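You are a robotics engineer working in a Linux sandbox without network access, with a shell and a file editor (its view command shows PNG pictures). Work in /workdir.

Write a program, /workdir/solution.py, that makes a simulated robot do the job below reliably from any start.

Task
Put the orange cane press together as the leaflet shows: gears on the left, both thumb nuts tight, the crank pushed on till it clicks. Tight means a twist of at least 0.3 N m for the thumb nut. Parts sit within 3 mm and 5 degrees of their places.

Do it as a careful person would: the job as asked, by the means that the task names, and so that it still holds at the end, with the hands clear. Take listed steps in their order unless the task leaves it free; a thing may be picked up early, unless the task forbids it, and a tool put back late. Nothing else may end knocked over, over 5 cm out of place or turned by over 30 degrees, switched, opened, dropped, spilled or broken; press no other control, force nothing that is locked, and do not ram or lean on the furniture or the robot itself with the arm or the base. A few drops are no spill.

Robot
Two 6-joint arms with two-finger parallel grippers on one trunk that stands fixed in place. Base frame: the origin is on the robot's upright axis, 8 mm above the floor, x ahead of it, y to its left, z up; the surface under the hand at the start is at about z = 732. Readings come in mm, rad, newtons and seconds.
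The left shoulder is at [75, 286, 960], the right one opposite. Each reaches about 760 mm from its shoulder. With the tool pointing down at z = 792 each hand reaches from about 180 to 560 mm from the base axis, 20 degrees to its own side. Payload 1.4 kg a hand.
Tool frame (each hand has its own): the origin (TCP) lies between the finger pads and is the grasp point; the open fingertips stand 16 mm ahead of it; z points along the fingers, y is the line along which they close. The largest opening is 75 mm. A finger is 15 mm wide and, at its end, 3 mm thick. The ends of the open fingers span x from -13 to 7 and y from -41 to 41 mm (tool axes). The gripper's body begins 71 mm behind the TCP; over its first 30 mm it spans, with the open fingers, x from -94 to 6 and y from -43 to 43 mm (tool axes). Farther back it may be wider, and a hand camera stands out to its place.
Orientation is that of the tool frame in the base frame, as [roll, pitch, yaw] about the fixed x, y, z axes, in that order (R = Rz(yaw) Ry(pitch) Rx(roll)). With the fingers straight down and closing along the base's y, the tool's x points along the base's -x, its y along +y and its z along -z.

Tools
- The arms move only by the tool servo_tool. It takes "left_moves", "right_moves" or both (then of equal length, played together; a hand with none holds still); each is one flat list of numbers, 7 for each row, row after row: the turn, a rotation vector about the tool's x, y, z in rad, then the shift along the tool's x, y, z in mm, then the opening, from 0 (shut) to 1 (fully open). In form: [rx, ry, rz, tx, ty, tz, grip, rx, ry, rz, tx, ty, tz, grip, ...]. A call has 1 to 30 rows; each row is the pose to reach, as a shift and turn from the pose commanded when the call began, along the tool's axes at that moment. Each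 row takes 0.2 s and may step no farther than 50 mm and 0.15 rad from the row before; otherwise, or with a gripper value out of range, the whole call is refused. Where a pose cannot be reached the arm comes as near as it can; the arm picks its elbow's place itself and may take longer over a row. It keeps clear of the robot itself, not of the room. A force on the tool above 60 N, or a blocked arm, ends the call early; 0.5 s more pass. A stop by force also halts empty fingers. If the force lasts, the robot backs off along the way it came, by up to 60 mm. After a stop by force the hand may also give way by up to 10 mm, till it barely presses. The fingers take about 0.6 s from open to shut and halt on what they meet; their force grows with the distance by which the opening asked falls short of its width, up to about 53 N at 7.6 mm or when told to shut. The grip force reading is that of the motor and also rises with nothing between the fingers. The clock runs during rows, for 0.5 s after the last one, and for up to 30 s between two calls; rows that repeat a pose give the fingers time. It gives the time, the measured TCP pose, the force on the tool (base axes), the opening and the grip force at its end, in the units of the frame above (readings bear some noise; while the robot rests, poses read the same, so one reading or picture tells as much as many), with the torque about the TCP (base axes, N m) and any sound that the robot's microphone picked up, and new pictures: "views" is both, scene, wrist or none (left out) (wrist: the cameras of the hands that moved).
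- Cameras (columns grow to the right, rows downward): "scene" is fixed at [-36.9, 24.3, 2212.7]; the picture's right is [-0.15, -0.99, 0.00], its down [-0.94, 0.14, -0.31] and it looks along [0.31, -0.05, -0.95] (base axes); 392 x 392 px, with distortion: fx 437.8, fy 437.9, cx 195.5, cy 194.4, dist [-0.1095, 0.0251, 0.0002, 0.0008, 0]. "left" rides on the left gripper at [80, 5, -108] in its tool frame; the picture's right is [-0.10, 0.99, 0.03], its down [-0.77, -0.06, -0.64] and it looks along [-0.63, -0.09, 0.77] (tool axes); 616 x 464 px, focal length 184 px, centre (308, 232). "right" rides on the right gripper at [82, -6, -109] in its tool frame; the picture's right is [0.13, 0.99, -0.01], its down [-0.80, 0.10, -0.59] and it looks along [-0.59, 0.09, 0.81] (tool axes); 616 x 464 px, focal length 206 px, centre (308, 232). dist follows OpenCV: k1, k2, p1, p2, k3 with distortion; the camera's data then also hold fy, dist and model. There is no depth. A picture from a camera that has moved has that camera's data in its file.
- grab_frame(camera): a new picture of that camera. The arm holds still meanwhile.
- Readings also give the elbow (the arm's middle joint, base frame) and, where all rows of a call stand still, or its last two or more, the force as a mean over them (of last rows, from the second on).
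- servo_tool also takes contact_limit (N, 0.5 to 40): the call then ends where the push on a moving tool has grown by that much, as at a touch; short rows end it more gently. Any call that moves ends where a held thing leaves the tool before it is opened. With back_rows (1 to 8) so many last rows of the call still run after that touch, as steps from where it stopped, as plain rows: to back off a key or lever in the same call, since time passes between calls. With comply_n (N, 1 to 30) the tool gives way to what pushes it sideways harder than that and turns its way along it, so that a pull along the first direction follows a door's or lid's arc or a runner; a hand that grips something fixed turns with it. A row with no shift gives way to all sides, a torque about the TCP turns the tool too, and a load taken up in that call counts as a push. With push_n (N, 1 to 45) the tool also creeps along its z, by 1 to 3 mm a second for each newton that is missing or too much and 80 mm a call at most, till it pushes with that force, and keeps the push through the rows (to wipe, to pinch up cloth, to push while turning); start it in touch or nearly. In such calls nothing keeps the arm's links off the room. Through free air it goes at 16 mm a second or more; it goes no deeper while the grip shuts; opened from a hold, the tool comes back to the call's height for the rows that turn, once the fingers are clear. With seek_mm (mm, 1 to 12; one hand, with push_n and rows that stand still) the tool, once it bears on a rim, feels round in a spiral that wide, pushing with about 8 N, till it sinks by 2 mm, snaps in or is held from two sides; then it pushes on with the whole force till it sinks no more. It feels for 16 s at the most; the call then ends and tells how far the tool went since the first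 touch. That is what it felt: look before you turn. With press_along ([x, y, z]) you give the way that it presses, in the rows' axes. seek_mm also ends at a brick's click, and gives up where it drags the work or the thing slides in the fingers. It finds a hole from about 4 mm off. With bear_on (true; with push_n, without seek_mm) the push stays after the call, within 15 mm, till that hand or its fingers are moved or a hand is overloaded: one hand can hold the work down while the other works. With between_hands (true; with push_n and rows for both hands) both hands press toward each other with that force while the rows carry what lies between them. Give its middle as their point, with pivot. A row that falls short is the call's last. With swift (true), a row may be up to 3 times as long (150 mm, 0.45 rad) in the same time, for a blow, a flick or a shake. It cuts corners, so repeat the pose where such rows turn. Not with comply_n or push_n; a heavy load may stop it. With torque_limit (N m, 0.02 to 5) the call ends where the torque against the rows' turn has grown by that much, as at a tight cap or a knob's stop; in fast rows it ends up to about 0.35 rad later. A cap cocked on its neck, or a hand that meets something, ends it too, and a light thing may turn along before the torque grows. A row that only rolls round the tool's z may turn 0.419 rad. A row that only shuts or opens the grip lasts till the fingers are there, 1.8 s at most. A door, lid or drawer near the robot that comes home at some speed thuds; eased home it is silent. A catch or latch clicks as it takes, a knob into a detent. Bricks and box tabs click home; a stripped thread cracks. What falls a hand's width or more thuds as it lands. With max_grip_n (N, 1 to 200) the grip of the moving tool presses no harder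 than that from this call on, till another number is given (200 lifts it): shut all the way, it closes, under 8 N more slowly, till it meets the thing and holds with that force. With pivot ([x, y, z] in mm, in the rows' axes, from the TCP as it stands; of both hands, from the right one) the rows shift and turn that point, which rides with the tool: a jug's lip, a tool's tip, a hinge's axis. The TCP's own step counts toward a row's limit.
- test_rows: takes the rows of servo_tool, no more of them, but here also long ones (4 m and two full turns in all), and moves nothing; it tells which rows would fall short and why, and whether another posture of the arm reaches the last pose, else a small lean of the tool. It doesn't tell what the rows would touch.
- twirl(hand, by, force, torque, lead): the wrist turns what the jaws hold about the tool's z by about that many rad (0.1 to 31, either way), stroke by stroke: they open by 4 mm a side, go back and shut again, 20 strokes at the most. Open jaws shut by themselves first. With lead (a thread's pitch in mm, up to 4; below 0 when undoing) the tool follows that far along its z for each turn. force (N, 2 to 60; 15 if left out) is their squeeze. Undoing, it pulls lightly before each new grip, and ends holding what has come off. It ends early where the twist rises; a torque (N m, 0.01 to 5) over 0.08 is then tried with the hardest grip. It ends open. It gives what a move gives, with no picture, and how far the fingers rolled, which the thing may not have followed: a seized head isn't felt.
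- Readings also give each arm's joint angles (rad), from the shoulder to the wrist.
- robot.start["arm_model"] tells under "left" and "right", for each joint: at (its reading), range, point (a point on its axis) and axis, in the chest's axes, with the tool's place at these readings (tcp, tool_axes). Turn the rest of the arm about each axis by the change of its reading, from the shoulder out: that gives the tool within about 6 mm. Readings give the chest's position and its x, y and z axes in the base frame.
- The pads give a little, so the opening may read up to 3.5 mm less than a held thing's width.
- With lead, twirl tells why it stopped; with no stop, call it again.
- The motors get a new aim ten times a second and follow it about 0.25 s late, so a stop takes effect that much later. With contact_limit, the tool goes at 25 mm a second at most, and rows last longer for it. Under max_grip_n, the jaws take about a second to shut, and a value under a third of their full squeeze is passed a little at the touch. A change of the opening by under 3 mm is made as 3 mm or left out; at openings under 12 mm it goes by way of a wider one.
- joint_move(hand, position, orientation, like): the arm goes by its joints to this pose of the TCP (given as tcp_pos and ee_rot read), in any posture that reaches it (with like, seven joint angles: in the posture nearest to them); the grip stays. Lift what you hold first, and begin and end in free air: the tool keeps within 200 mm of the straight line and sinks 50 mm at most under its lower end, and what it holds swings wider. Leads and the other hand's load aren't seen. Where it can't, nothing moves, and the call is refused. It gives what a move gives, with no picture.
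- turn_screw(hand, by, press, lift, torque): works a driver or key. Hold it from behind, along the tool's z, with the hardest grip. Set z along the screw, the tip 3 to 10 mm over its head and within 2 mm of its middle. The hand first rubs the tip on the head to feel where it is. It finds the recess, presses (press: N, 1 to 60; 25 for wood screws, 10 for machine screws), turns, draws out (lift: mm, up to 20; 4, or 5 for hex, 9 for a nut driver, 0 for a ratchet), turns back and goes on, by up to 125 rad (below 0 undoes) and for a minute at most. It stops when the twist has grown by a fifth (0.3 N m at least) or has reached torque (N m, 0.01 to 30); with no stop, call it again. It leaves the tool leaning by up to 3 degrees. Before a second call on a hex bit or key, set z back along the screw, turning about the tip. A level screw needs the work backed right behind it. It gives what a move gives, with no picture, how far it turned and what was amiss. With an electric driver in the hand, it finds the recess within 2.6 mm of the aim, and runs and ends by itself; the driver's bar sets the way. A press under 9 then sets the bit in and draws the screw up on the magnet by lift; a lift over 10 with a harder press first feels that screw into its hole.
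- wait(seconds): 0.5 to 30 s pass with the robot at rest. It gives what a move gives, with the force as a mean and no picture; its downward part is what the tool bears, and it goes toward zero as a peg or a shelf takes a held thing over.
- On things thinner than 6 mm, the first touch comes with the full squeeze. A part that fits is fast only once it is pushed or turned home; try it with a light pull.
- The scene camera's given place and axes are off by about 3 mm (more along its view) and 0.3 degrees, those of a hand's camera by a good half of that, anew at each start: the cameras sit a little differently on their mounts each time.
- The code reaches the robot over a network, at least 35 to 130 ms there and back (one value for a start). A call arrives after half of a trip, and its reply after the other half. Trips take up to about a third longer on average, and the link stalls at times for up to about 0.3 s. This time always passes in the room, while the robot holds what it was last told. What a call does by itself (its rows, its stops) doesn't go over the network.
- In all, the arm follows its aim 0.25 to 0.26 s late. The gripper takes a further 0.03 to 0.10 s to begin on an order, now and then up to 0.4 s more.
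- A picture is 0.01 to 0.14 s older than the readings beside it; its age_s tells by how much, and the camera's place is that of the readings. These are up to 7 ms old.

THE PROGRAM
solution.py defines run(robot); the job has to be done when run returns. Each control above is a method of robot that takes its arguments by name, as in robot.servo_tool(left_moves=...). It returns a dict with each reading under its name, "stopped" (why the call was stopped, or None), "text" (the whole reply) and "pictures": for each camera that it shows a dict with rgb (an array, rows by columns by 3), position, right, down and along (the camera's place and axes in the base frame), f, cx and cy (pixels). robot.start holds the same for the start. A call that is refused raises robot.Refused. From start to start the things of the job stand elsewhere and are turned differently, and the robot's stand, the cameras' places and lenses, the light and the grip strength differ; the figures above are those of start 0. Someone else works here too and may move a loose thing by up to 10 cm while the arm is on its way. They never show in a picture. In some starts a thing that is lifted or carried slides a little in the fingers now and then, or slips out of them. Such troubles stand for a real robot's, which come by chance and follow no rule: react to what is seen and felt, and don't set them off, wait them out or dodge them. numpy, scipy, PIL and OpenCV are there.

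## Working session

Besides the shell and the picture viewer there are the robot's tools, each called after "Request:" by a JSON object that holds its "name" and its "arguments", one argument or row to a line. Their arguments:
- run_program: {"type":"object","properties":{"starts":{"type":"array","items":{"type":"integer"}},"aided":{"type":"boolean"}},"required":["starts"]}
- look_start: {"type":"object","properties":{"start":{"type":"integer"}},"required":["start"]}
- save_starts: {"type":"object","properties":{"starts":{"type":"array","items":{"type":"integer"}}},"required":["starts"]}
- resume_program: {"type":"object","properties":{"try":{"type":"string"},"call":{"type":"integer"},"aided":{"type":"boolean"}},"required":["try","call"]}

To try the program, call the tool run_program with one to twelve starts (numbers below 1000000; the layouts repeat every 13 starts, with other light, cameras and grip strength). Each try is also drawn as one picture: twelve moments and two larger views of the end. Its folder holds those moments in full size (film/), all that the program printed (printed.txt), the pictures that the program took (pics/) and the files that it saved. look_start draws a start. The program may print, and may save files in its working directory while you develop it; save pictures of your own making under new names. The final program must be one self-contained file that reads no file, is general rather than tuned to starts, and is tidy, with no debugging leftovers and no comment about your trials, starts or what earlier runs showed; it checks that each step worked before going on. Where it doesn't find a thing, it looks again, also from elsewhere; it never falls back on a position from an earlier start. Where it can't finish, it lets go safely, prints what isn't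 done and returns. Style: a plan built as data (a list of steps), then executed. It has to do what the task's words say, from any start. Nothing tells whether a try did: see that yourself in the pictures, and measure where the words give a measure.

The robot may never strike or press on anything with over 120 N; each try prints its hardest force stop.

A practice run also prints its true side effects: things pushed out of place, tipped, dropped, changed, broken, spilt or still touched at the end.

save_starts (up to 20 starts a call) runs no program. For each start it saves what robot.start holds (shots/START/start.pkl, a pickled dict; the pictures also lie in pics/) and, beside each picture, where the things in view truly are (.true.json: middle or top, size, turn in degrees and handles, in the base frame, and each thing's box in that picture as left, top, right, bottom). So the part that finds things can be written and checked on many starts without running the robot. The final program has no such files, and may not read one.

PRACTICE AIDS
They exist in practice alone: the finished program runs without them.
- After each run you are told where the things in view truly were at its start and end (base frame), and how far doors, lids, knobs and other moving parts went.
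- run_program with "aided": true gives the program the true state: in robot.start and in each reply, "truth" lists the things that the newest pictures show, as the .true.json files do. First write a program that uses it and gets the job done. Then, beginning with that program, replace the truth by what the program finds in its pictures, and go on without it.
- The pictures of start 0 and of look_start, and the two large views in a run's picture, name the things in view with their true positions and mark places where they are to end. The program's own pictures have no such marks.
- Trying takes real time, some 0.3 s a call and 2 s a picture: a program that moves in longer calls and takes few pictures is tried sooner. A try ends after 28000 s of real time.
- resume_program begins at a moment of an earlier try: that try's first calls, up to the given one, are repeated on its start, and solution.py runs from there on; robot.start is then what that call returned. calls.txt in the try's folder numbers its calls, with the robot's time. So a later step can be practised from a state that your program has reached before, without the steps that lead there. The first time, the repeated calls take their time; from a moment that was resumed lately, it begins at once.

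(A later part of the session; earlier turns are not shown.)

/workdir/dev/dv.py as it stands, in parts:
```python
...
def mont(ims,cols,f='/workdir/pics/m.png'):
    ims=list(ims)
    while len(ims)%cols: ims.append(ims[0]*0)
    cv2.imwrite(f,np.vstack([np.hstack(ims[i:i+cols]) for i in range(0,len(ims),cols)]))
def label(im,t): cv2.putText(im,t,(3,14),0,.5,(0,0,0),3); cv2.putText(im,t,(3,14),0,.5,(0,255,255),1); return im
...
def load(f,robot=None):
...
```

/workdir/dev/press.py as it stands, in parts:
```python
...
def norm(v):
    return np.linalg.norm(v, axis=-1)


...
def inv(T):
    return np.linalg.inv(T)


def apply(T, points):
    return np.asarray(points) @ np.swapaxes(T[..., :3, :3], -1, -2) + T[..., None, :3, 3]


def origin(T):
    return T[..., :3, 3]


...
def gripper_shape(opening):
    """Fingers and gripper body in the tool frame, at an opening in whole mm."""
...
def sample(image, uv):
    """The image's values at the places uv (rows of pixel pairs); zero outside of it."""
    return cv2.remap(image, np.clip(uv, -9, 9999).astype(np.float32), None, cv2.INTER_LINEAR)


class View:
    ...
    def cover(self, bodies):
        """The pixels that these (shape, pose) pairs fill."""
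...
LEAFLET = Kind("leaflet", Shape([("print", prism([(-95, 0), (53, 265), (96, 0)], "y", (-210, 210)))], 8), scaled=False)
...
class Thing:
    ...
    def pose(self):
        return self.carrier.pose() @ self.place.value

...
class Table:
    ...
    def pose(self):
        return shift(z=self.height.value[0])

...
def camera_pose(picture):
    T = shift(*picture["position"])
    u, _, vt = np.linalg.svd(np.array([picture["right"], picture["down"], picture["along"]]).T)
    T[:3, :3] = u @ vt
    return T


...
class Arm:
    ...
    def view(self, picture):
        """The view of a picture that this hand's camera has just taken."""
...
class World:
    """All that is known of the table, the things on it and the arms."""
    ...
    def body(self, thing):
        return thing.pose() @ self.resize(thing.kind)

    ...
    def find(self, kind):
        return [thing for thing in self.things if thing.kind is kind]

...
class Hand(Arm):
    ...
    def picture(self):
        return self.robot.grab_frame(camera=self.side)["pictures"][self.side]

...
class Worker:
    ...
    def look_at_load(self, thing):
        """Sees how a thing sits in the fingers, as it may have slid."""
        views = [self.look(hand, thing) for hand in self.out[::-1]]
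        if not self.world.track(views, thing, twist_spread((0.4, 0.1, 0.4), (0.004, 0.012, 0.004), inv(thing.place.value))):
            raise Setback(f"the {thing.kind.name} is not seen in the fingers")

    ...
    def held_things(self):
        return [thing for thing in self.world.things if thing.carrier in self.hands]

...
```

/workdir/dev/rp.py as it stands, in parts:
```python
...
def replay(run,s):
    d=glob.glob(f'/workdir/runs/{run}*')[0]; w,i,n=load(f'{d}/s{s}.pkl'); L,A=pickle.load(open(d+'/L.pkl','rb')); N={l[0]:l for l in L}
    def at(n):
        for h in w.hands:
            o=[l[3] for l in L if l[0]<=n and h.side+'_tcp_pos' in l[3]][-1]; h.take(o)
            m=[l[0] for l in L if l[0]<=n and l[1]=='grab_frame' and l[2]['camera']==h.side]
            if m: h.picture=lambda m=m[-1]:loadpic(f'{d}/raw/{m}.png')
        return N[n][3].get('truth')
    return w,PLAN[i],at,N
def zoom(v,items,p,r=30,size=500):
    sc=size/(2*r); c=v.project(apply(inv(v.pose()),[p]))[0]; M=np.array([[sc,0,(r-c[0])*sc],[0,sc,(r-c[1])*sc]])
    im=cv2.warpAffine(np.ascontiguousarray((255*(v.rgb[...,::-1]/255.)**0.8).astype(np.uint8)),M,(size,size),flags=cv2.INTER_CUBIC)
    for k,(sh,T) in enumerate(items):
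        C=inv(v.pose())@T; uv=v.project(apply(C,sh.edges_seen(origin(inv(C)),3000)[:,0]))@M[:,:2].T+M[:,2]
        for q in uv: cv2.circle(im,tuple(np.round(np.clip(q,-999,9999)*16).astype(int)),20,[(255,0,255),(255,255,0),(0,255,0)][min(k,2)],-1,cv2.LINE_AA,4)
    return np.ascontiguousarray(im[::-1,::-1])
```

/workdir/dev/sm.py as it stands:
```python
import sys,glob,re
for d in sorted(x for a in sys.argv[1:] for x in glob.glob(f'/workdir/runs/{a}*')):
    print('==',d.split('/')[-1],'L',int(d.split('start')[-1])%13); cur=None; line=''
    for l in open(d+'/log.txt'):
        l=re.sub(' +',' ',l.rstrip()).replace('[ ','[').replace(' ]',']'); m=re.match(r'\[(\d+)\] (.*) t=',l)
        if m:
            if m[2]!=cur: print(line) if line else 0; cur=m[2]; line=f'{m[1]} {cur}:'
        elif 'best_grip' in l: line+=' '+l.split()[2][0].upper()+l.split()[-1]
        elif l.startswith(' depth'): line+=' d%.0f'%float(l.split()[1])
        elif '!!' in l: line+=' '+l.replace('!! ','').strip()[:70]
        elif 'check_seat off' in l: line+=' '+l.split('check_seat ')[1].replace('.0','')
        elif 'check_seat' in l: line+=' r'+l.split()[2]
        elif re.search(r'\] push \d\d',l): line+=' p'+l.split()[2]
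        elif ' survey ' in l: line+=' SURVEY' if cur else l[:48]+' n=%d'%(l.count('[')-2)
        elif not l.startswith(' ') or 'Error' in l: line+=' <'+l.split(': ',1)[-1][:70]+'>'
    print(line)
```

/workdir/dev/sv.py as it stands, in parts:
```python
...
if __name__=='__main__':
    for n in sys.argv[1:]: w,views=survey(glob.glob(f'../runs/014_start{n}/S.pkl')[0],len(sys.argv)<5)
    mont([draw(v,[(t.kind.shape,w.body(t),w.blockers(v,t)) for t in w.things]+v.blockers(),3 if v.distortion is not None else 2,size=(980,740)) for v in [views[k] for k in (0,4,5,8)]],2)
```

```bash
cd /workdir/dev && cat > lf.py <<'E'
from dv import *
ims=[]
for n in (130,131,132,133,134,135,136,137,138,139,140,142):
    D=pickle.load(open(f'../runs/014_start{n}/S.pkl','rb')); w=load(f'w{n%13}.pkl'); lf=w.find(LEAFLET)
    if not lf: print(n,'none'); continue
    T=lf[0].pose(); u,v=np.meshgrid(np.linspace(225,-225,630),np.linspace(1.05,-0.05,440))
    P=np.dstack([-95+148*v,u,265*v]); best=None
    for l in D['L'][:9]:
        if l['camera']=='scene': continue
        p=l['pic']; C=inv(camera_pose(p))@T; X_=apply(C,P); uv=X_[...,:2]/np.maximum(X_[...,2:],1)*p['f']+[p['cx'],p['cy']]
        ok=((uv>0)&(uv<[616,464])).all(-1); area=np.abs(np.cross(uv[1:,1:]-uv[:-1,1:],uv[1:,1:]-uv[1:,:-1]))[ok[1:,1:]].sum()
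        im=sample(p['rgb'],uv); s=area*ok.mean()**3*(im.mean(2)>70).mean()**3
        if best is None or s>best[0]: best=s,im
    ims.append(label(np.ascontiguousarray(best[1][...,::-1]),str(n)))
mont(ims,3)
E
python3 lf.py 2>&1 | tail -5
```

```text
/workdir/dev/lf.py:11: DeprecationWarning: Arrays of 2-dimensional vectors are deprecated. Use arrays of 3-dimensional vectors instead. (deprecated in NumPy 2.0)
  ok=((uv>0)&(uv<[616,464])).all(-1); area=np.abs(np.cross(uv[1:,1:]-uv[:-1,1:],uv[1:,1:]-uv[1:,:-1]))[ok[1:,1:]].sum()
```

View /workdir/pics/m.png

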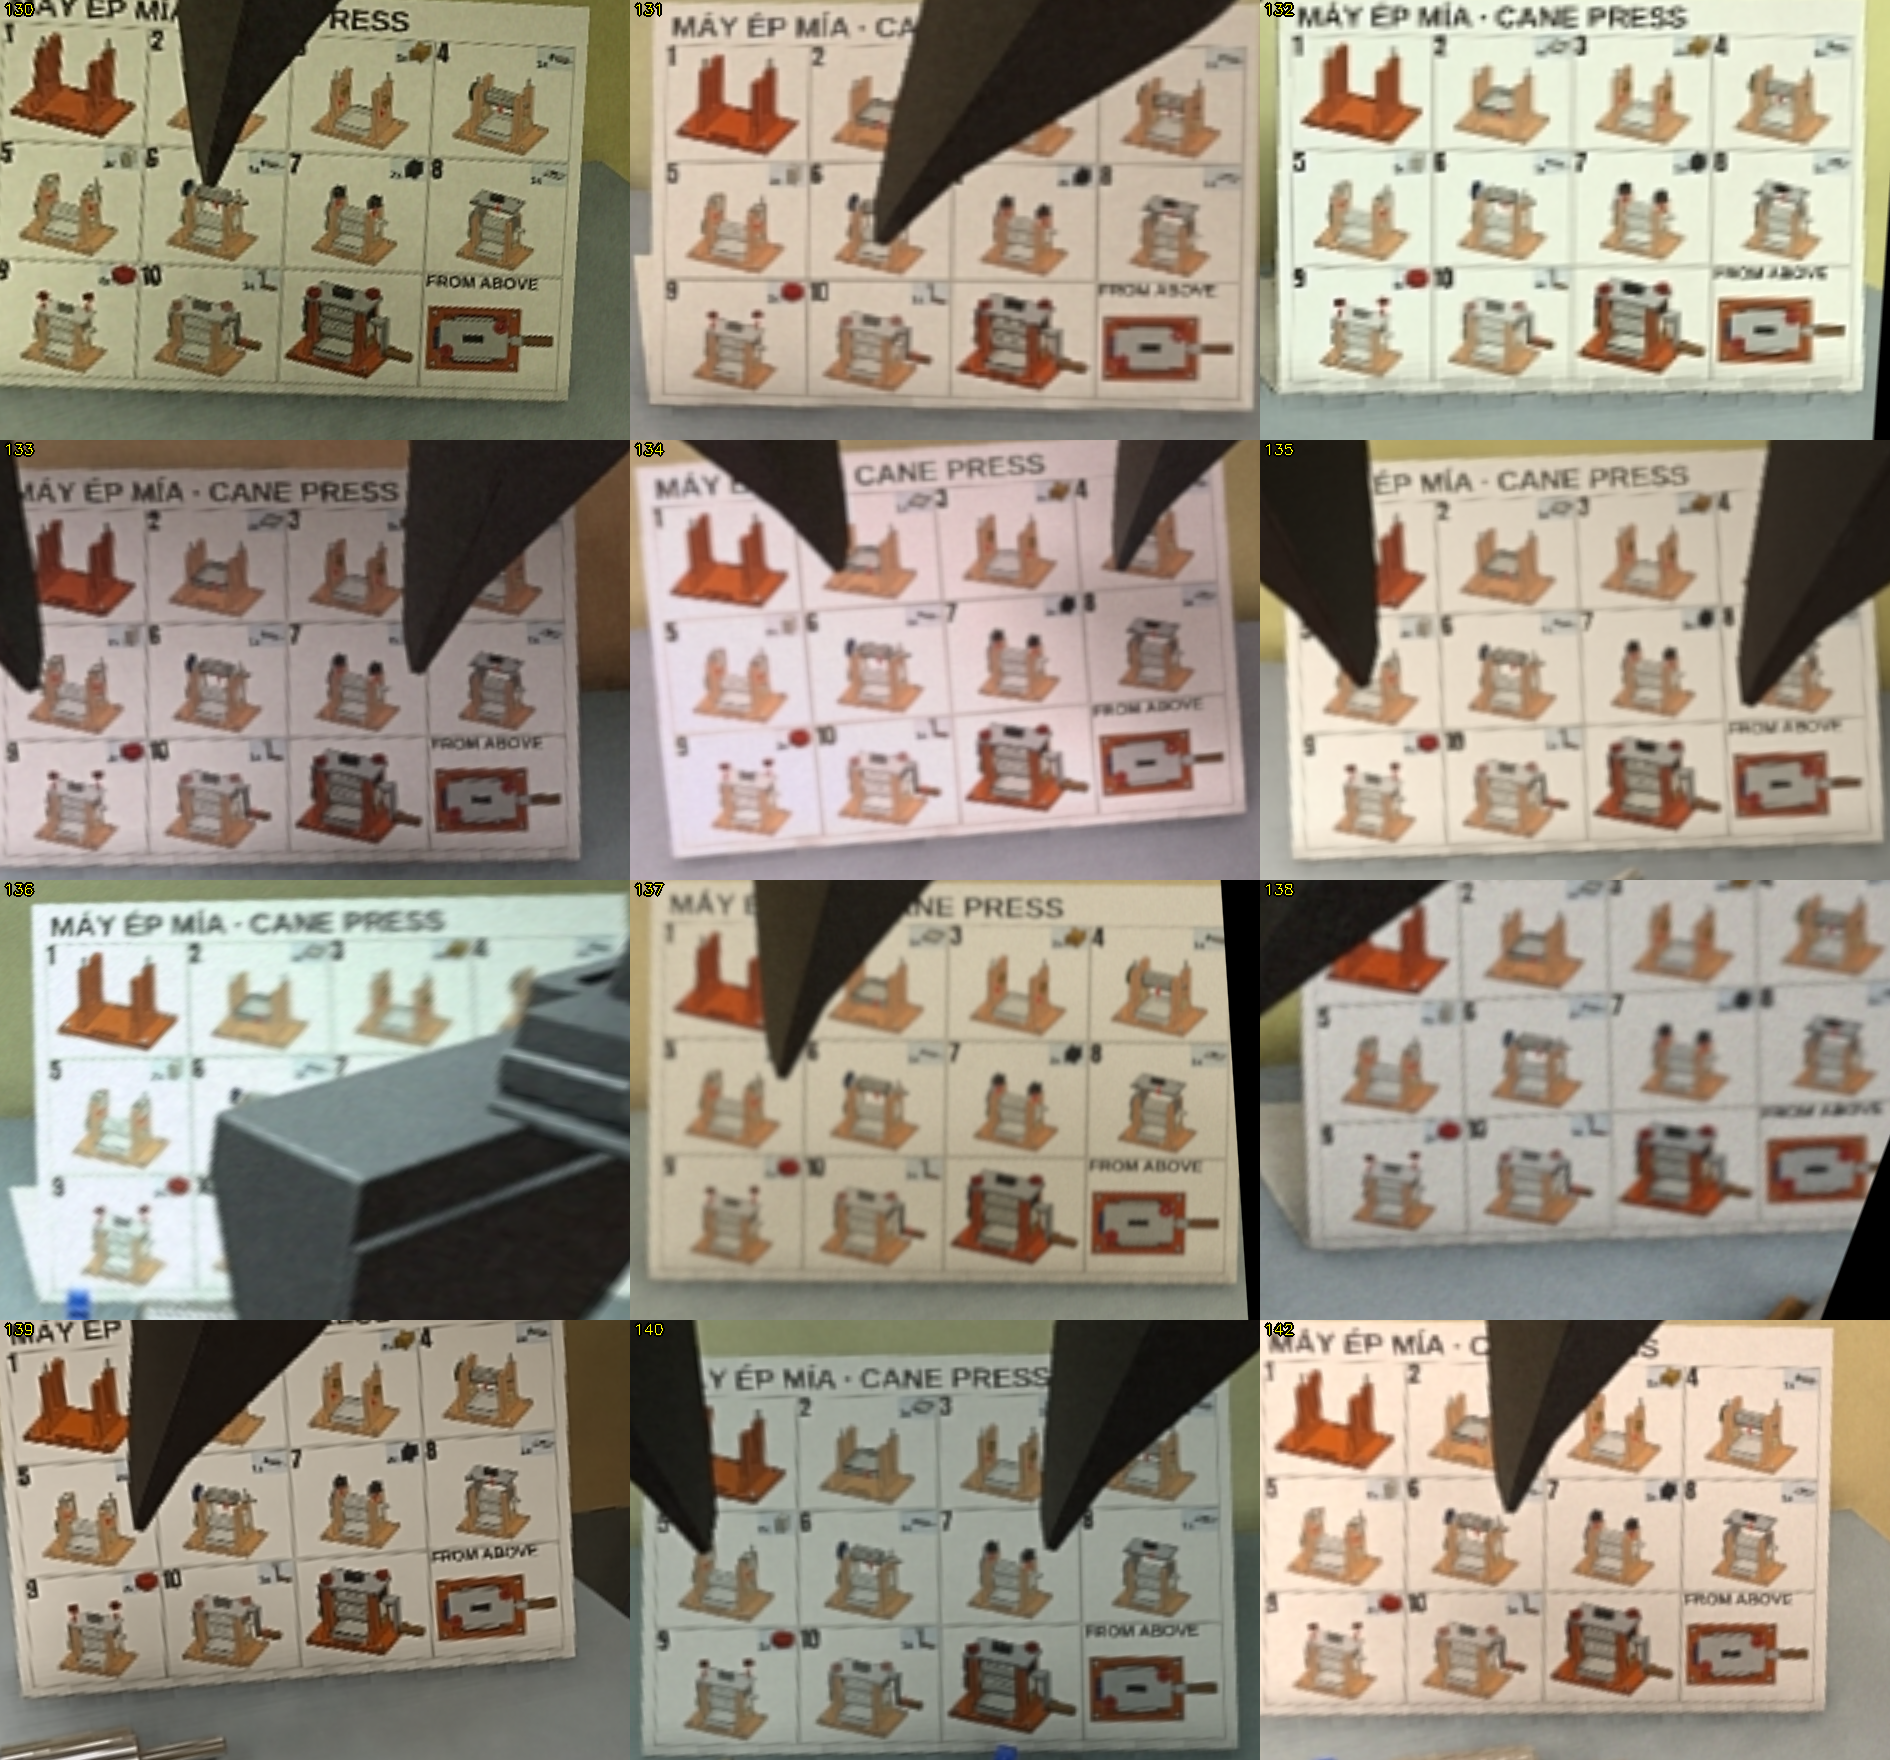

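```bash
cd /workdir/dev && cat > gm.py <<'E'
from rp import *
ims=[]
for run,s,want in (('033_start136',239,(75,45,25)),('033_start142',344,(75,29,8))):
    w,st,at,N=replay(run,s); d=glob.glob(f'/workdir/runs/{run}*')[0]
    for wd in want:
        for n in sorted(N):
            if N[n][1]=='grab_frame' and N[n][2]['camera']!='scene' and n>30:
                at(n); h=w.hands[N[n][2]['camera']=='right']
                if abs(h.width-wd)<2:
                    v=h.view(h.picture()); m=v.cover([(gripper_shape(round(h.width)),h.pose())]); im=np.ascontiguousarray((255*(v.rgb[...,::-1]/255.)**0.6).astype(np.uint8))
                    cv2.drawContours(im,cv2.findContours(m,cv2.RETR_LIST,cv2.CHAIN_APPROX_NONE)[0],-1,(255,0,255),1); ims.append(label(np.ascontiguousarray(im[::-1,::-1]),f'{run} {n} {h.side} {h.width}')); break
mont(ims,3)
E
python3 gm.py
```

```text
(no output)
```

View /workdir/pics/m.png

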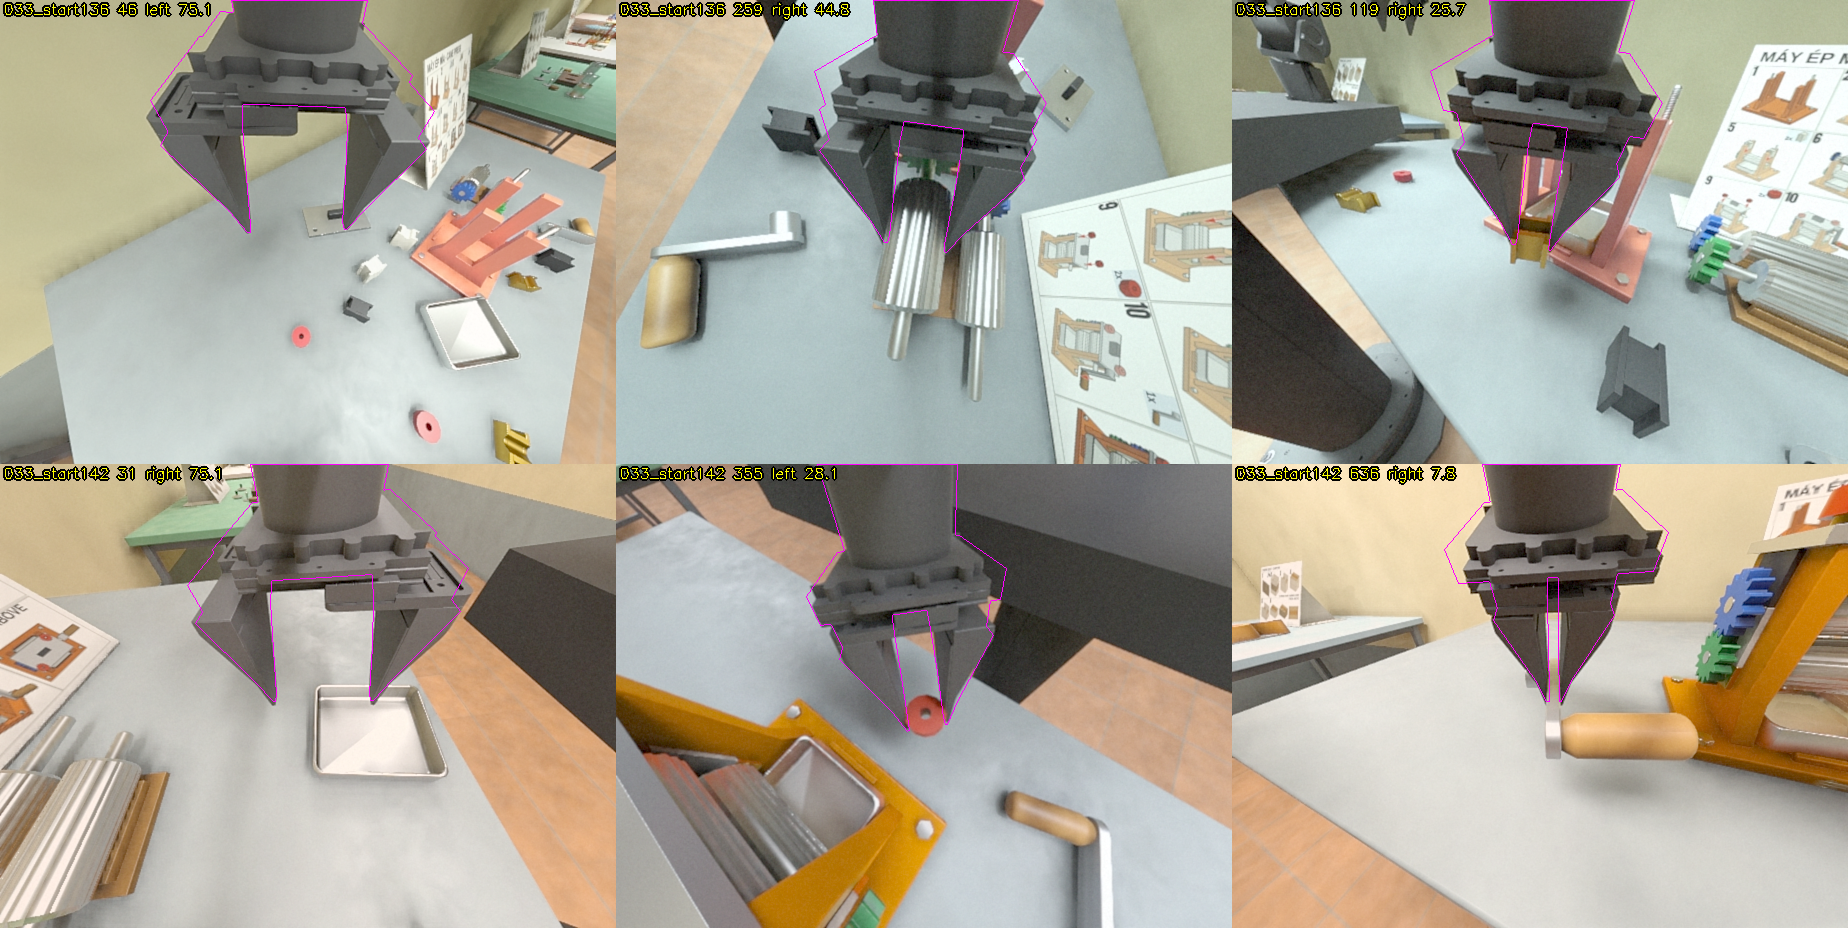

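```bash
cd /workdir && dev/lg 033_start131 | sed -n '/^\[27\]/,/^\[60\]/p;/^\[201\]/,/^\[234\]/p' | head -90; dev/lg 033_start136 | sed -n '/^\[239\]/,/^\[290\]/p' | head -50
```

```text
[27] juice pan t=50 cpu=19
 [27-27] best_grip right at [690 -47 743] tilt 50
 [29] confirm 0.41 frame -1.00 moved [0 0 0 0 0 0] true [472.1 -132.9 749.5]
 [29] tried 0.44 frame -1.00 moved [-2.3 1.6 -0.1 -0.2 0 3.4] true [474.5 -134.4 749.6]
 [30-30] settle 0.6 [-0.3 0.6 2.2 0 -0.2 -0.2] F[-5 -2 1]
 [30-34] settle 1.3 [0.4 1.1 1.7 0.4 -0.6 0] F[-3 -1 0]
 [34-35] grip 0 -> 2.4
[36] juice pan t=91 cpu=24
 [37] track 53 57 44 fr -100 moved [3.9 6.2 -0.3 -0.1 0.1 -0.7] true [469.1 -135.1 747.8] tilt 1.7/1
 [38-38] weigh 2.25 +-0.24 F[2 -1 -1]
 [41] track 55 54 63 56 fr 73 65 moved [-0.7 -5.9 1.2 0.7 0.9 0.6] true [474.4 -136.7 748.1] tilt 27.9/29
 [44] track 59 56 61 55 fr 74 69 moved [-0.2 -0.8 0.4 0.3 0.1 -0.2] true [474.5 -137.2 747.9] tilt 30.5/31
 [44-44] settle 0.8 [-0.3 -0.9 3.3 0.6 -0.5 -0.2] F[0 0 -1]
 depth 5.1 [-1.4 0 -1.1]
 [45-46] feel True off [-1.9 0.8 0.3 0.4 -0.1 0.2] F[1 -1 -1]
 left 60.1
 [48] track 66 47 68 46 fr 72 66 moved [-0.3 -0.6 0.2 -0.9 0 -0.5] true [475.6 -136.2 747.3] tilt 30.4/31
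 [48-48] settle 0.9 [-0.7 -0.1 0.5 -0.8 -0.3 -0.3] F[1 -1 -1]
 [48-49] feel True off [0.9 -1.2 -1.2 -0.4 0 -0.3] F[-2 0 -1]
 left 12.4
 [51] track 64 45 71 39 68 45 fr 75 67 moved [0 0 -0.3 -0.2 0.1 0] true [475.1 -135.7 749] tilt 30.0/31
 [51-51] settle 0.9 [0.7 0.4 -2.2 -0.9 0.1 0] F[-2 0 -1]
 [51-52] feel True off [-0.3 -0.3 0.9 0.1 -0.3 -0.2] F[-1 -1 2]
 left 4.9
 [54] track 69 44 74 43 fr 71 70 moved [0.1 -0.1 -0.2 -0.2 0.1 -0.3] true [475.6 -135.8 749.5] tilt 30.5/32
 [54-54] settle 0.6 [0.3 -0.4 1 -0.1 -0.5 -0.5] F[-1 -1 2]
 [54-55] feel True off [0.3 -0.2 2.9 0.7 0.1 -0.1] F[-4 -2 3]
 left 4.6
[57] juice pan t=132 cpu=30
 [60] check_seat 0.60 frame 0.70 moved [3 1.3 3.2 -0.5 -1.7 -0.7] true [477.5 -137.5 748.9]
 [57-60] check_seat off [3 1.3 3.2 -0.5 -1.7 -0.7] truth [480.0, -136.0, 775.0] 93.0 3
[60] left brass bearing t=144 cpu=32
[201] blue gear roller t=444 cpu=61
 [201-201] best_grip right at [580 -343 784] tilt 25
 [203] confirm 0.61 frame 0.63 moved [0.3 -0.1 -0.6 0 0.2 0] true [477.1 -133.5 747.2]
 [204-207] settle 0.2 [-0.2 0.2 0.3 0.4 -0.4 0.2] F[-1 0 -1]
 [207-208] settle 0.7 [-1.5 0.4 0.3 0.4 0.1 0.1] F[-2 0 0]
 [208-209] grip 0 -> 44.8
[210] blue gear roller t=462 cpu=63
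 [211] track 55 55 55 fr 32 moved [0.9 1.6 2.3 -0.1 -0.3 0.6] true [476.3 -132.9 743.5] tilt 0.6/90
 [212-212] weigh 3.83 +-0.47 F[2 1 -4]
 [213] !! heard: thud, thud
 [216] track 36 53 35 55 38 35 fr 73 64 moved [-1.1 0 1.7 0.1 0.2 -0.3] true [474.5 -135.8 746.8] tilt 0.8/89
 [219] track 24 55 22 55 24 55 fr 74 67 moved [-0.5 0 0.6 -0.3 0.1 0] true [474.9 -135.1 747.8] tilt 1.0/89
 [219-220] settle 0.7 [-1.6 -1 -1.2 -0.2 0.2 -0.1] F[1 0 -1]
 depth 7.7 [-0.1 0.6 -0.7]
 [221-222] feel True off [-4.6 -1.8 -5.7 -0.4 0.8 -0.2] F[0 0 -1]
 left 23.4
 [224] track 30 55 31 54 29 52 fr 70 69 moved [-0.1 0 0.1 0.2 0 0] true [474.6 -135.9 747.5] tilt 0.6/90
 [224-227] settle 0.7 [-0.6 -0.3 -1.4 0 -0.2 -0.1] F[1 1 0]
 [227-228] feel True off [-0.8 -0.1 0.4 0 -0.3 0.1] F[0 -1 1]
 left 1.4
[230] blue gear roller t=496 cpu=67
 [234] check_seat 0.56 frame 0.63 moved [0.3 -2.1 2.4 0.6 1.1 0.6] true [475.2 -133.8 747]
 [230-234] check_seat off [0.3 -2.1 2.4 0.6 1.1 0.6] truth [476.0, -142.0, 859.0] -176.0 90
[234] left black bearing t=509 cpu=68
[239] green gear roller t=443 cpu=66
 [239-239] best_grip right at [673 -203 782] tilt 35
 [241] confirm 0.46 frame -1.00 moved [0 0 0 0 0 0] true [512.1 -39.6 749.4]
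 [241] tried 0.45 frame -1.00 moved [0.3 0.9 -0.4 0 0 -0.2] true [512.5 -40.5 749.7]
 [242-244] settle 0.4 [0.5 -0.6 1.3 0.6 0 0.2] F[1 1 0]
 [244-246] settle 0.6 [-0.8 0.1 -0.8 0.3 0.3 0.2] F[3 0 0]
 [246-247] grip 0 -> 50.2
 [247-248] grip 63 -> 63.2
green gear roller: the fingers missed the green gear roller
[249] green gear roller t=461 cpu=68
 [249-249] best_grip right at [672 -202 781] tilt 24
 [251] confirm 0.56 frame 0.53 moved [1 -0.8 1.3 0 0 0.1] true [511.5 -39.2 747.6]
 [252-252] settle 0.8 [1.2 1.1 0.1 0.2 -0.4 0] F[-5 -1 1]
 [252-256] settle 1.1 [-0.9 -1.5 -1.4 -0.5 -0.4 -0.2] F[-3 0 0]
 [256-257] grip 0 -> 44.8
[258] green gear roller t=476 cpu=69
 [259] track 29 29 16 fr -100 moved [0 0 0 0 0 0] true [510.5 -40.3 744.6] tilt 1.9/91
 [260-260] weigh 4.80 +-2.40 F[0 -1 -9]
 [260-261] feel True off [-3.1 -1.2 0.9 -0.3 0.8 -0.2] F[-7 -2 -4]
green gear roller: the green gear roller is not seen in the fingers
[263] green gear roller t=488 cpu=70
 [263-263] best_grip right at [671 -204 784] tilt 35
 [265] confirm 0.45 frame -1.00 moved [0 0 0 0 0 0] true [512 -36.7 747.6]
 [265] tried 0.44 frame -1.00 moved [2.2 -0.1 0.8 0 0 0.1] true [510.3 -38 746.9]
 [266-266] settle 1.0 [-0.9 1.5 1.1 -0.1 -0.1 0] F[-5 0 0]
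 [266-270] settle 4.3 [1.1 1.6 5.6 -0.4 -0.7 -0.2] F[-1 0 4]
 [270-271] grip 0 -> 44.3
[272] green gear roller t=504 cpu=71
 [273] track 30 33 26 fr -100 moved [0 0 0 0 0 0] true [510 -37.8 742] tilt 2.6/91
 [274-274] weigh 4.80 +-2.40 F[1 0 -8]
 [274-275] feel True off [-0.9 -2 1.1 -0.3 0.2 0] F[-6 -1 -4]
green gear roller: the green gear roller is not seen in the fingers
[277] green gear roller t=516 cpu=71
 [277-277] best_grip right at [673 -203 786] tilt 33
 [279] confirm 0.44 frame -1.00 moved [0 0 0 0 0 0] true [513 -36 746]
 [279] tried 0.44 frame -1.00 moved [3.4 1.1 -1.7 0 0 0.8] true [511.3 -39 747.7]
 [280-284] settle 13.1 [-19.6 -3 -11.6 -1.6 4.2 -0.5] F[-3 1 0]
 [284-288] settle 1.6 [0.4 0.1 2.1 -0.2 -0.6 -0.1] F[-2 -1 1]
 [288-289] grip 0 -> 46.4
[290] green gear roller t=540 cpu=73
```

```bash
cd /workdir && cat > dev/lay.py <<'E'
import json,glob,math,numpy as np
for s in list(range(13))+[13,14,26]:
    T={}
    for f in glob.glob(f'/workdir/shots/{s}/pics/*.true.json'):
        for t in json.load(open(f))['things']: T[t['name'],tuple(t['centre'])]=t
    o=[]
    for (n,c),t in sorted(T.items()):
        r=min(math.hypot(c[0]-60,c[1]-b) for b in(300,-300)); b=300 if c[1]>0 else -300; az=math.degrees(math.atan2(c[1]-b,c[0]-60))
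        if 'gear' in n: o.append(f"{n[:5]} ({c[0]:.0f},{c[1]:.0f}) r{r:.0f} axis-radial {(t['yaw']+90-az+90)%180-90:.0f}")
        elif r>570 and 'rest' not in n: o.append(f'{n[:5]} r{r:.0f}')
    print(s,' | '.join(o))
E
python3 dev/lay.py; grep -h -B12 "grip 0" runs/03[123]*/log.txt | grep -E "^\[|grip 0" | awk '/^\[/{k=$2" "$3" "$4} /grip 0/{print k,$5}' | sed -E 's/(left|right) //; s/t=[0-9]+//' | awk '{a[$1]=a[$1]" "$NF} END{for(k in a) print k,a[k]}' | cut -c1-300
```

```text
0 blue  (561,-435) r519 axis-radial -75 | green (488,-415) r443 axis-radial -73 | top p r640
1 blue  (585,-341) r527 axis-radial -22 | green (510,-335) r451 axis-radial -4 | juice r679 | press r782
2 blue  (605,-374) r550 axis-radial -62 | green (534,-355) r477 axis-radial -64 | top p r654
3 blue  (596,-289) r536 axis-radial 37 | brass r635 | green (542,-333) r483 axis-radial 26 | press r781
4 blue  (432,-172) r393 axis-radial -33 | green (361,-184) r323 axis-radial -21 | press r632
5 blue  (619,-219) r565 axis-radial 34 | green (558,-261) r500 axis-radial 43 | press r774 | top p r600 | white r653
6 blue  (733,-167) r686 axis-radial 29 | green (672,-203) r620 axis-radial 33
7 blue  (523,-362) r467 axis-radial -58 | green (457,-378) r405 axis-radial -56
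8 blue  (546,-240) r490 axis-radial 15 | green (474,-254) r417 axis-radial 13 | press r693 | top p r603
9 blue  (599,-283) r539 axis-radial 4 | green (524,-278) r465 axis-radial 0 | top p r666
10 blue  (627,-389) r574 axis-radial -3 | green (561,-361) r505 axis-radial -14 | press r599 | press r730 | thumb r574
11 blue  (601,-201) r550 axis-radial -62 | green (525,-228) r471 axis-radial -8 | press r783 | top p r617
12 blue  (600,-310) r540 axis-radial -6 | green (530,-293) r470 axis-radial -4 | top p r712
13 blue  (561,-435) r519 axis-radial -75 | green (488,-415) r443 axis-radial -73 | top p r640
14 blue  (585,-341) r527 axis-radial -22 | green (510,-335) r451 axis-radial -4 | juice r679 | press r782
26 blue  (561,-435) r519 axis-radial -75 | green (488,-415) r443 axis-radial -73 | top p r640
white  23.8 23.5 25.5 25.5 23.8 23.5 25.6 25.5 25.5
thumb  27.8 25.9 25.9 25.7 25.9 25.9 26.2 26.2 26.2 26.2 25.9 25.9 25.9 25.9 25.9 27.5 28.1 28.5 27.8 27.8 27.8 27.8 27.8 27.8 27.8 27.8 27.8 27.8 28.1 29.6 29.2 29.2 29.2 28.9 28.9 28.5 28.1 27.8 27.8 27.8 27.8 28.1
crank  7.8
top  15.1 16.3 16.3
juice  2.4 2.9 2.7 2.6 2.4 2.9 2.7 2.6 2.4 2.9 2.7 2.7 2.6
black  23.5 23.5 23.5 25.5 25.5 25.5 25.5
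blue  45.1 44.8 44.8 44.4
green  41.9 44.8 41.6 45.0 50.2 44.8 44.3 46.4 46.4 50.0 50.2 48.6 44.8 44.6 44.8
brass  24.0 24.0 25.9 25.9 25.7 25.9 25.5 25.5 24.0 24.0 25.9 25.9 25.7 25.9 25.5 25.5
```

```bash
cd /workdir && grep -l "left the tool" runs/*/log.txt runs/*/printed.txt 2>/dev/null; for r in 031 032 033; do dev/lg ${r}_start136 | grep -B7 -A3 "left the tool" | head -14 | cut -c1-200; done; grep -h "is gone\|not where it was" runs/03*/log.txt | sort | uniq -c
```

```text
runs/033_start136/log.txt
 [27-27] best_grip right at [325 -5 741] tilt 0
 [30] confirm 0.55 frame 0.57 moved [-0.8 -0.2 0 -0.1 -0.2 0.1] true [512.4 -35.6 748.7]
 [31-32] settle 0.9 [1.4 0.9 -1.8 0 -0.8 0] F[1 1 0]
 [32-35] settle 0.5 [-0.6 0.3 0.6 0 -0.5 -0.2] F[1 1 0]
 [35-36] grip 0 -> 2.7
[37] juice pan t=90 cpu=23
 [38] track 61 63 fr 63 moved [-0.3 0.5 -1.4 0.1 0.5 -0.2] true [512.5 -34.6 750] tilt 1.2/0
 [39] !! stopped in row 10 (right hand): the held thing left the tool; the commanded pose is now the measured one
juice pan: the right arm stopped short: stopped in row 10 (right hand): the held thing left the tool; the commanded pose is now the measured one
 [42-64] survey scale 1.024 [509 -34 744] thumb[339 331] thumb[230 158] top p[603 246] green[675 -204] blue [728 -157] black[381 231] black[481 -216] crank[555 -272] bras
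[64] juice pan t=142 cpu=32
 [64-64] best_grip right at [348 51 745] tilt 20
      1 left thumb nut: the thumb nut is not where it was
```

```bash
cd /workdir && python3 dev/sm.py 031 032 | cut -c1-150 | grep -v "r0\.[0-9]* off" ; cd dev; cat > z1.py <<'E'
from rp import *
ims=[]
w,st,at,N=replay('033_start142',308)
import re
log=open('/workdir/runs/033_start142/log.txt').read()
print(log[log.index('[308] top'):log.index('[380]')][:3500])
E
python3 z1.py | sed -E 's/ +/ /g' | cut -c1-140
```

```text
== 031_start131 L 1
 [6-27] survey scale 0.959 [475. -140. 743.] thu n=13
27 juice pan: R50 <Traceback (most recent call last):> <unsupported operand type(s) for -: 'function' and 'int'>
== 031_start132 L 2
 [8-29] survey scale 1.031 [494. -153. 727.] thu n=13
29 juice pan: R0 <Traceback (most recent call last):> <unsupported operand type(s) for -: 'function' and 'int'>
== 031_start136 L 6
 [6-27] survey scale 1.025 [509. -35. 740.] thum n=13
27 juice pan: R0 <Traceback (most recent call last):> <unsupported operand type(s) for -: 'function' and 'int'>
== 031_start142 L 12
 [8-29] survey scale 1.019 [433. -106. 733.] thu n=13
29 juice pan: R0 <Traceback (most recent call last):> <unsupported operand type(s) for -: 'function' and 'int'>
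== 032_start131 L 1
 [6-27] survey scale 0.959 [475. -140. 744.] thu n=13
337 left thumb nut: L30 <the thumb nut is not where it was> L30 d-0 d8
505 right thumb nut: R30 <the fingers did not get to the thumb nut> R30 <the fingers did not get to the thumb nut> R30 <the fingers did not get to the
== 032_start132 L 2
 [8-29] survey scale 1.031 [493. -153. 727.] thu n=13
86 right brass bearing: R40 d4 [103] stopped in row 11 (right hand): the force on the tool changed by <the brass bearing did not go in> d7 [114] stopp
== 032_start136 L 6
 [6-27] survey scale 1.026 [510. -34. 740.] thum n=13
73 right brass bearing: R40 <the right arm stopped short: out of reach> R40 <the right arm stopped short: out of reach> R40 <the right arm stopped sho
== 032_start142 L 12
 [8-29] survey scale 1.017 [432. -105. 734.] thu n=13
145 right white bearing: R25 d8 [164] stopped in row 6 (right hand): the force on the tool changed by  <the white bearing did not go in> d7 [175] stop
343 right black bearing: L50 d1 d1 d1 d4 d1 d3 d0 d0 <the black bearing did not find its way in> d5 <the black bearing did not go in> d3 d2 d-0 d1 d2 
835 top plate: L50 d4 <the top plate did not go in> [918] stopped in row 4 (left hand): the force on the tool changed by a d3 [948] stopped in row 3 (Traceback (most recent call last):
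  File "/workdir/dev/z1.py", line 6, in <module>
    print(log[log.index('[308] top'):log.index('[380]')][:3500])
                                     ~~~~~~~~~^^^^^^^^^
ValueError: substring not found
```

```bash
cd /workdir && dev/lg 033_start142 | sed -n '/^\[308\]/,/\[420\]/p' | grep -E "track|depth|^\[" | head -48; cat dev/ovn.py
```

```text
[308] top plate t=666 cpu=79
[317] top plate t=692 cpu=80
[326] top plate t=718 cpu=81
 [327] track 61 62 fr -100 moved [0.1 0.3 -1.4 -0.1 -0.1 0.3] true [438 -94.6 727.8] tilt 3.1/3
 [331] track 68 59 66 51 fr 64 67 moved [-0.8 -0.7 -1 0.8 -0.1 -0.5] true [436.6 -101.1 729.5] tilt 2.2/2
 [334] track 73 60 73 60 fr 59 63 moved [-0.2 -0.2 -0.1 -0.1 -0.1 0] true [437.4 -100.4 730.1] tilt 0.5/1
 depth 6.3 [-0.7 0.8 -2.3]
[341] top plate t=745 cpu=84
[344] left thumb nut t=752 cpu=84
[354] left thumb nut t=771 cpu=86
 [355] track 78 75 fr 40 moved [-1.8 -1.8 0.4 -0.4 0.5 0] true [438.6 -100.1 728.7] tilt 2.5/1
 [359] track 64 72 62 72 fr 63 56 moved [-0.1 -0.8 3.6 0.5 -0.2 -0.1] true [433.6 -101.9 728.4] tilt 0.6/2
 [362] track 69 72 68 71 fr 63 59 moved [0.1 -0.2 1.3 -0.1 0.2 0] true [435.2 -101.5 727.4] tilt 1.0/2
 depth -2.9 [-1.5 1.4 3.3]
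 [371] track 77 73 77 73 fr 63 57 moved [0 0.1 0.3 0.1 0 0.1] true [435.4 -100.6 727.7] tilt 1.2/2
 [381] track 76 67 76 66 fr 63 61 moved [0.1 0.1 -1.1 0.2 0 0] true [434.6 -100.8 727.8] tilt 0.9/2
 depth -2.2 [-2 2.9 4.1]
 [385] track 68 70 72 71 fr 63 56 moved [-0.1 0.5 0.1 0.2 0 0.1] true [435.1 -101.1 727.8] tilt 1.2/2
 [393] track 78 73 78 73 fr 64 61 moved [0 -0.1 -0.4 0.1 0 0] true [435 -101.2 728.5] tilt 0.8/3
 depth -2.2 [-2.4 1.1 2.2]
 [404] track 75 74 78 74 fr 63 55 moved [-0.1 0.4 0.4 0 0.1 0.1] true [436.2 -101 728] tilt 0.6/2
 depth -2.6 [-0.3 1 3.5]
 [411] track 75 67 76 66 fr 64 58 moved [0 -0.4 0.8 -0.1 0 0] true [435.5 -100.3 727.5] tilt 1.2/1
 depth -2.8 [-2.8 2.6 3.1]
 [418] track 71 68 70 68 fr 62 65 moved [0.1 0 0.4 0.1 0 0.1] true [435.2 -101.2 727.5] tilt 1.4/1
 depth 7.3 [-2 1.3 1]
[424] left thumb nut t=859 cpu=94
[514] right thumb nut t=1043 cpu=98
[521] right thumb nut t=1065 cpu=100
 [522] track 79 79 fr -100 moved [2.2 0.1 0.1 -0.1 1.9 0] true [428.9 -97.5 730.4] tilt 2.6/1
 [526] track 72 65 70 63 fr -100 -100 moved [-2.1 0.8 -0.2 -0.2 -0.2 0.1] true [436.6 -101.3 730.1] tilt 0.9/3
 [529] track 63 55 64 50 fr -100 -100 moved [-0.4 0.1 0.1 -0.2 0.2 0] true [437.7 -100.3 730.3] tilt 0.9/1
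 depth 6.2 [0 0.7 0.1]
[536] right thumb nut t=1089 cpu=103
[628] crank t=1275 cpu=107
[635] crank t=1289 cpu=109
 [636] track 73 73 fr 60 moved [-0.9 -0.6 0.3 -0.4 0.4 -0.4] true [435.8 -104.3 726.1] tilt 90.5/90
 [640] track 59 73 59 73 fr 69 72 moved [0.2 0 -0.3 0.1 -0.2 0] true [440.5 -102.2 727.2] tilt 89.7/90
 [643] track 58 72 60 72 fr 69 74 moved [-0.1 -0.1 0.1 0 -0.1 0] true [441 -101.8 727.8] tilt 90.0/91
 depth 3.0 [0.7 -3.3 -1]
 [648] track 60 72 61 72 fr 67 75 moved [-0.1 0 0 0.1 0 0] true [440.6 -101.7 727.5] tilt 90.5/91
 depth 3.0 [0.6 -3.2 -0.9]
 [653] track 61 72 62 72 fr 69 76 moved [0 0 -0.1 0.1 0 0] true [440.8 -101.9 727.4] tilt 90.6/90
 depth 3.3 [0.9 -3.2 -1.5]
 [659] track 62 73 61 73 fr 66 74 moved [0 0 0 0 0 0] true [440.6 -102.4 727] tilt 90.2/90
 depth 3.3 [0.9 -3 0.1]
 [666] track 60 73 62 73 fr 66 73 moved [-0.1 0 0 0 0 0] true [440.7 -102.1 727.1] tilt 90.7/90
 depth 3.3 [1.7 -3.2 -0.3]
from dv import *
def near(r,n,k):
    d=glob.glob(f'/workdir/runs/{r}*')[0]; fs=sorted(int(os.path.basename(f)[:-4]) for f in glob.glob(f'{d}/ov/*')); return [cv2.imread(f'{d}/ov/{f}.jpg') for f in fs if f>=n][:k]
ims=[]
for a in sys.argv[1:]:
    if '_' in a: r=a.replace('_','_start')
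    else: ims+=near(r,int(a.split('+')[0]),int((a+'+1').split('+')[1]))
c=min(len(ims),3) if len(ims)<=6 else 4 if len(ims)<=12 else 6; s=min(520,1500//c)
mont([cv2.resize(i,(s,s),interpolation=cv2.INTER_AREA) for i in ims],c)
```

```bash
cd /workdir/dev && cat > z1.py <<'E'
from rp import *
ims=[]
for s,ns in((354,(355,359,362,371,418)),(521,(522,526,529))):
    w,st,at,N=replay('033_start142',s); W=w.world; t=w.held_things()[0]; h=t.carrier
    for n in ns:
        at(n); w.out=[h]+[h.partner]*(N[n-1][1]=='grab_frame'); V=[]; tr=World.track
        W.track=lambda views,*a:(V.extend(views),tr(W,views,*a))[1]
        w.look_at_load(t)
        if n in(362,418,529):
            for v in V:
                p=origin(t.pose()); d=norm(origin(v.pose())-p); r=32*200/d
                ims+=[label(zoom(v,[],p,r,380),f'{n} {d:.0f}'),zoom(v,[(t.kind.shape,W.body(t)),(FRAME.shape,W.body(W.frame)),(PLATE.shape,W.body(W.find(PLATE)[0]))],p,r,380)]
mont(ims,4)
E
python3 z1.py
```

```text
(no output)
```

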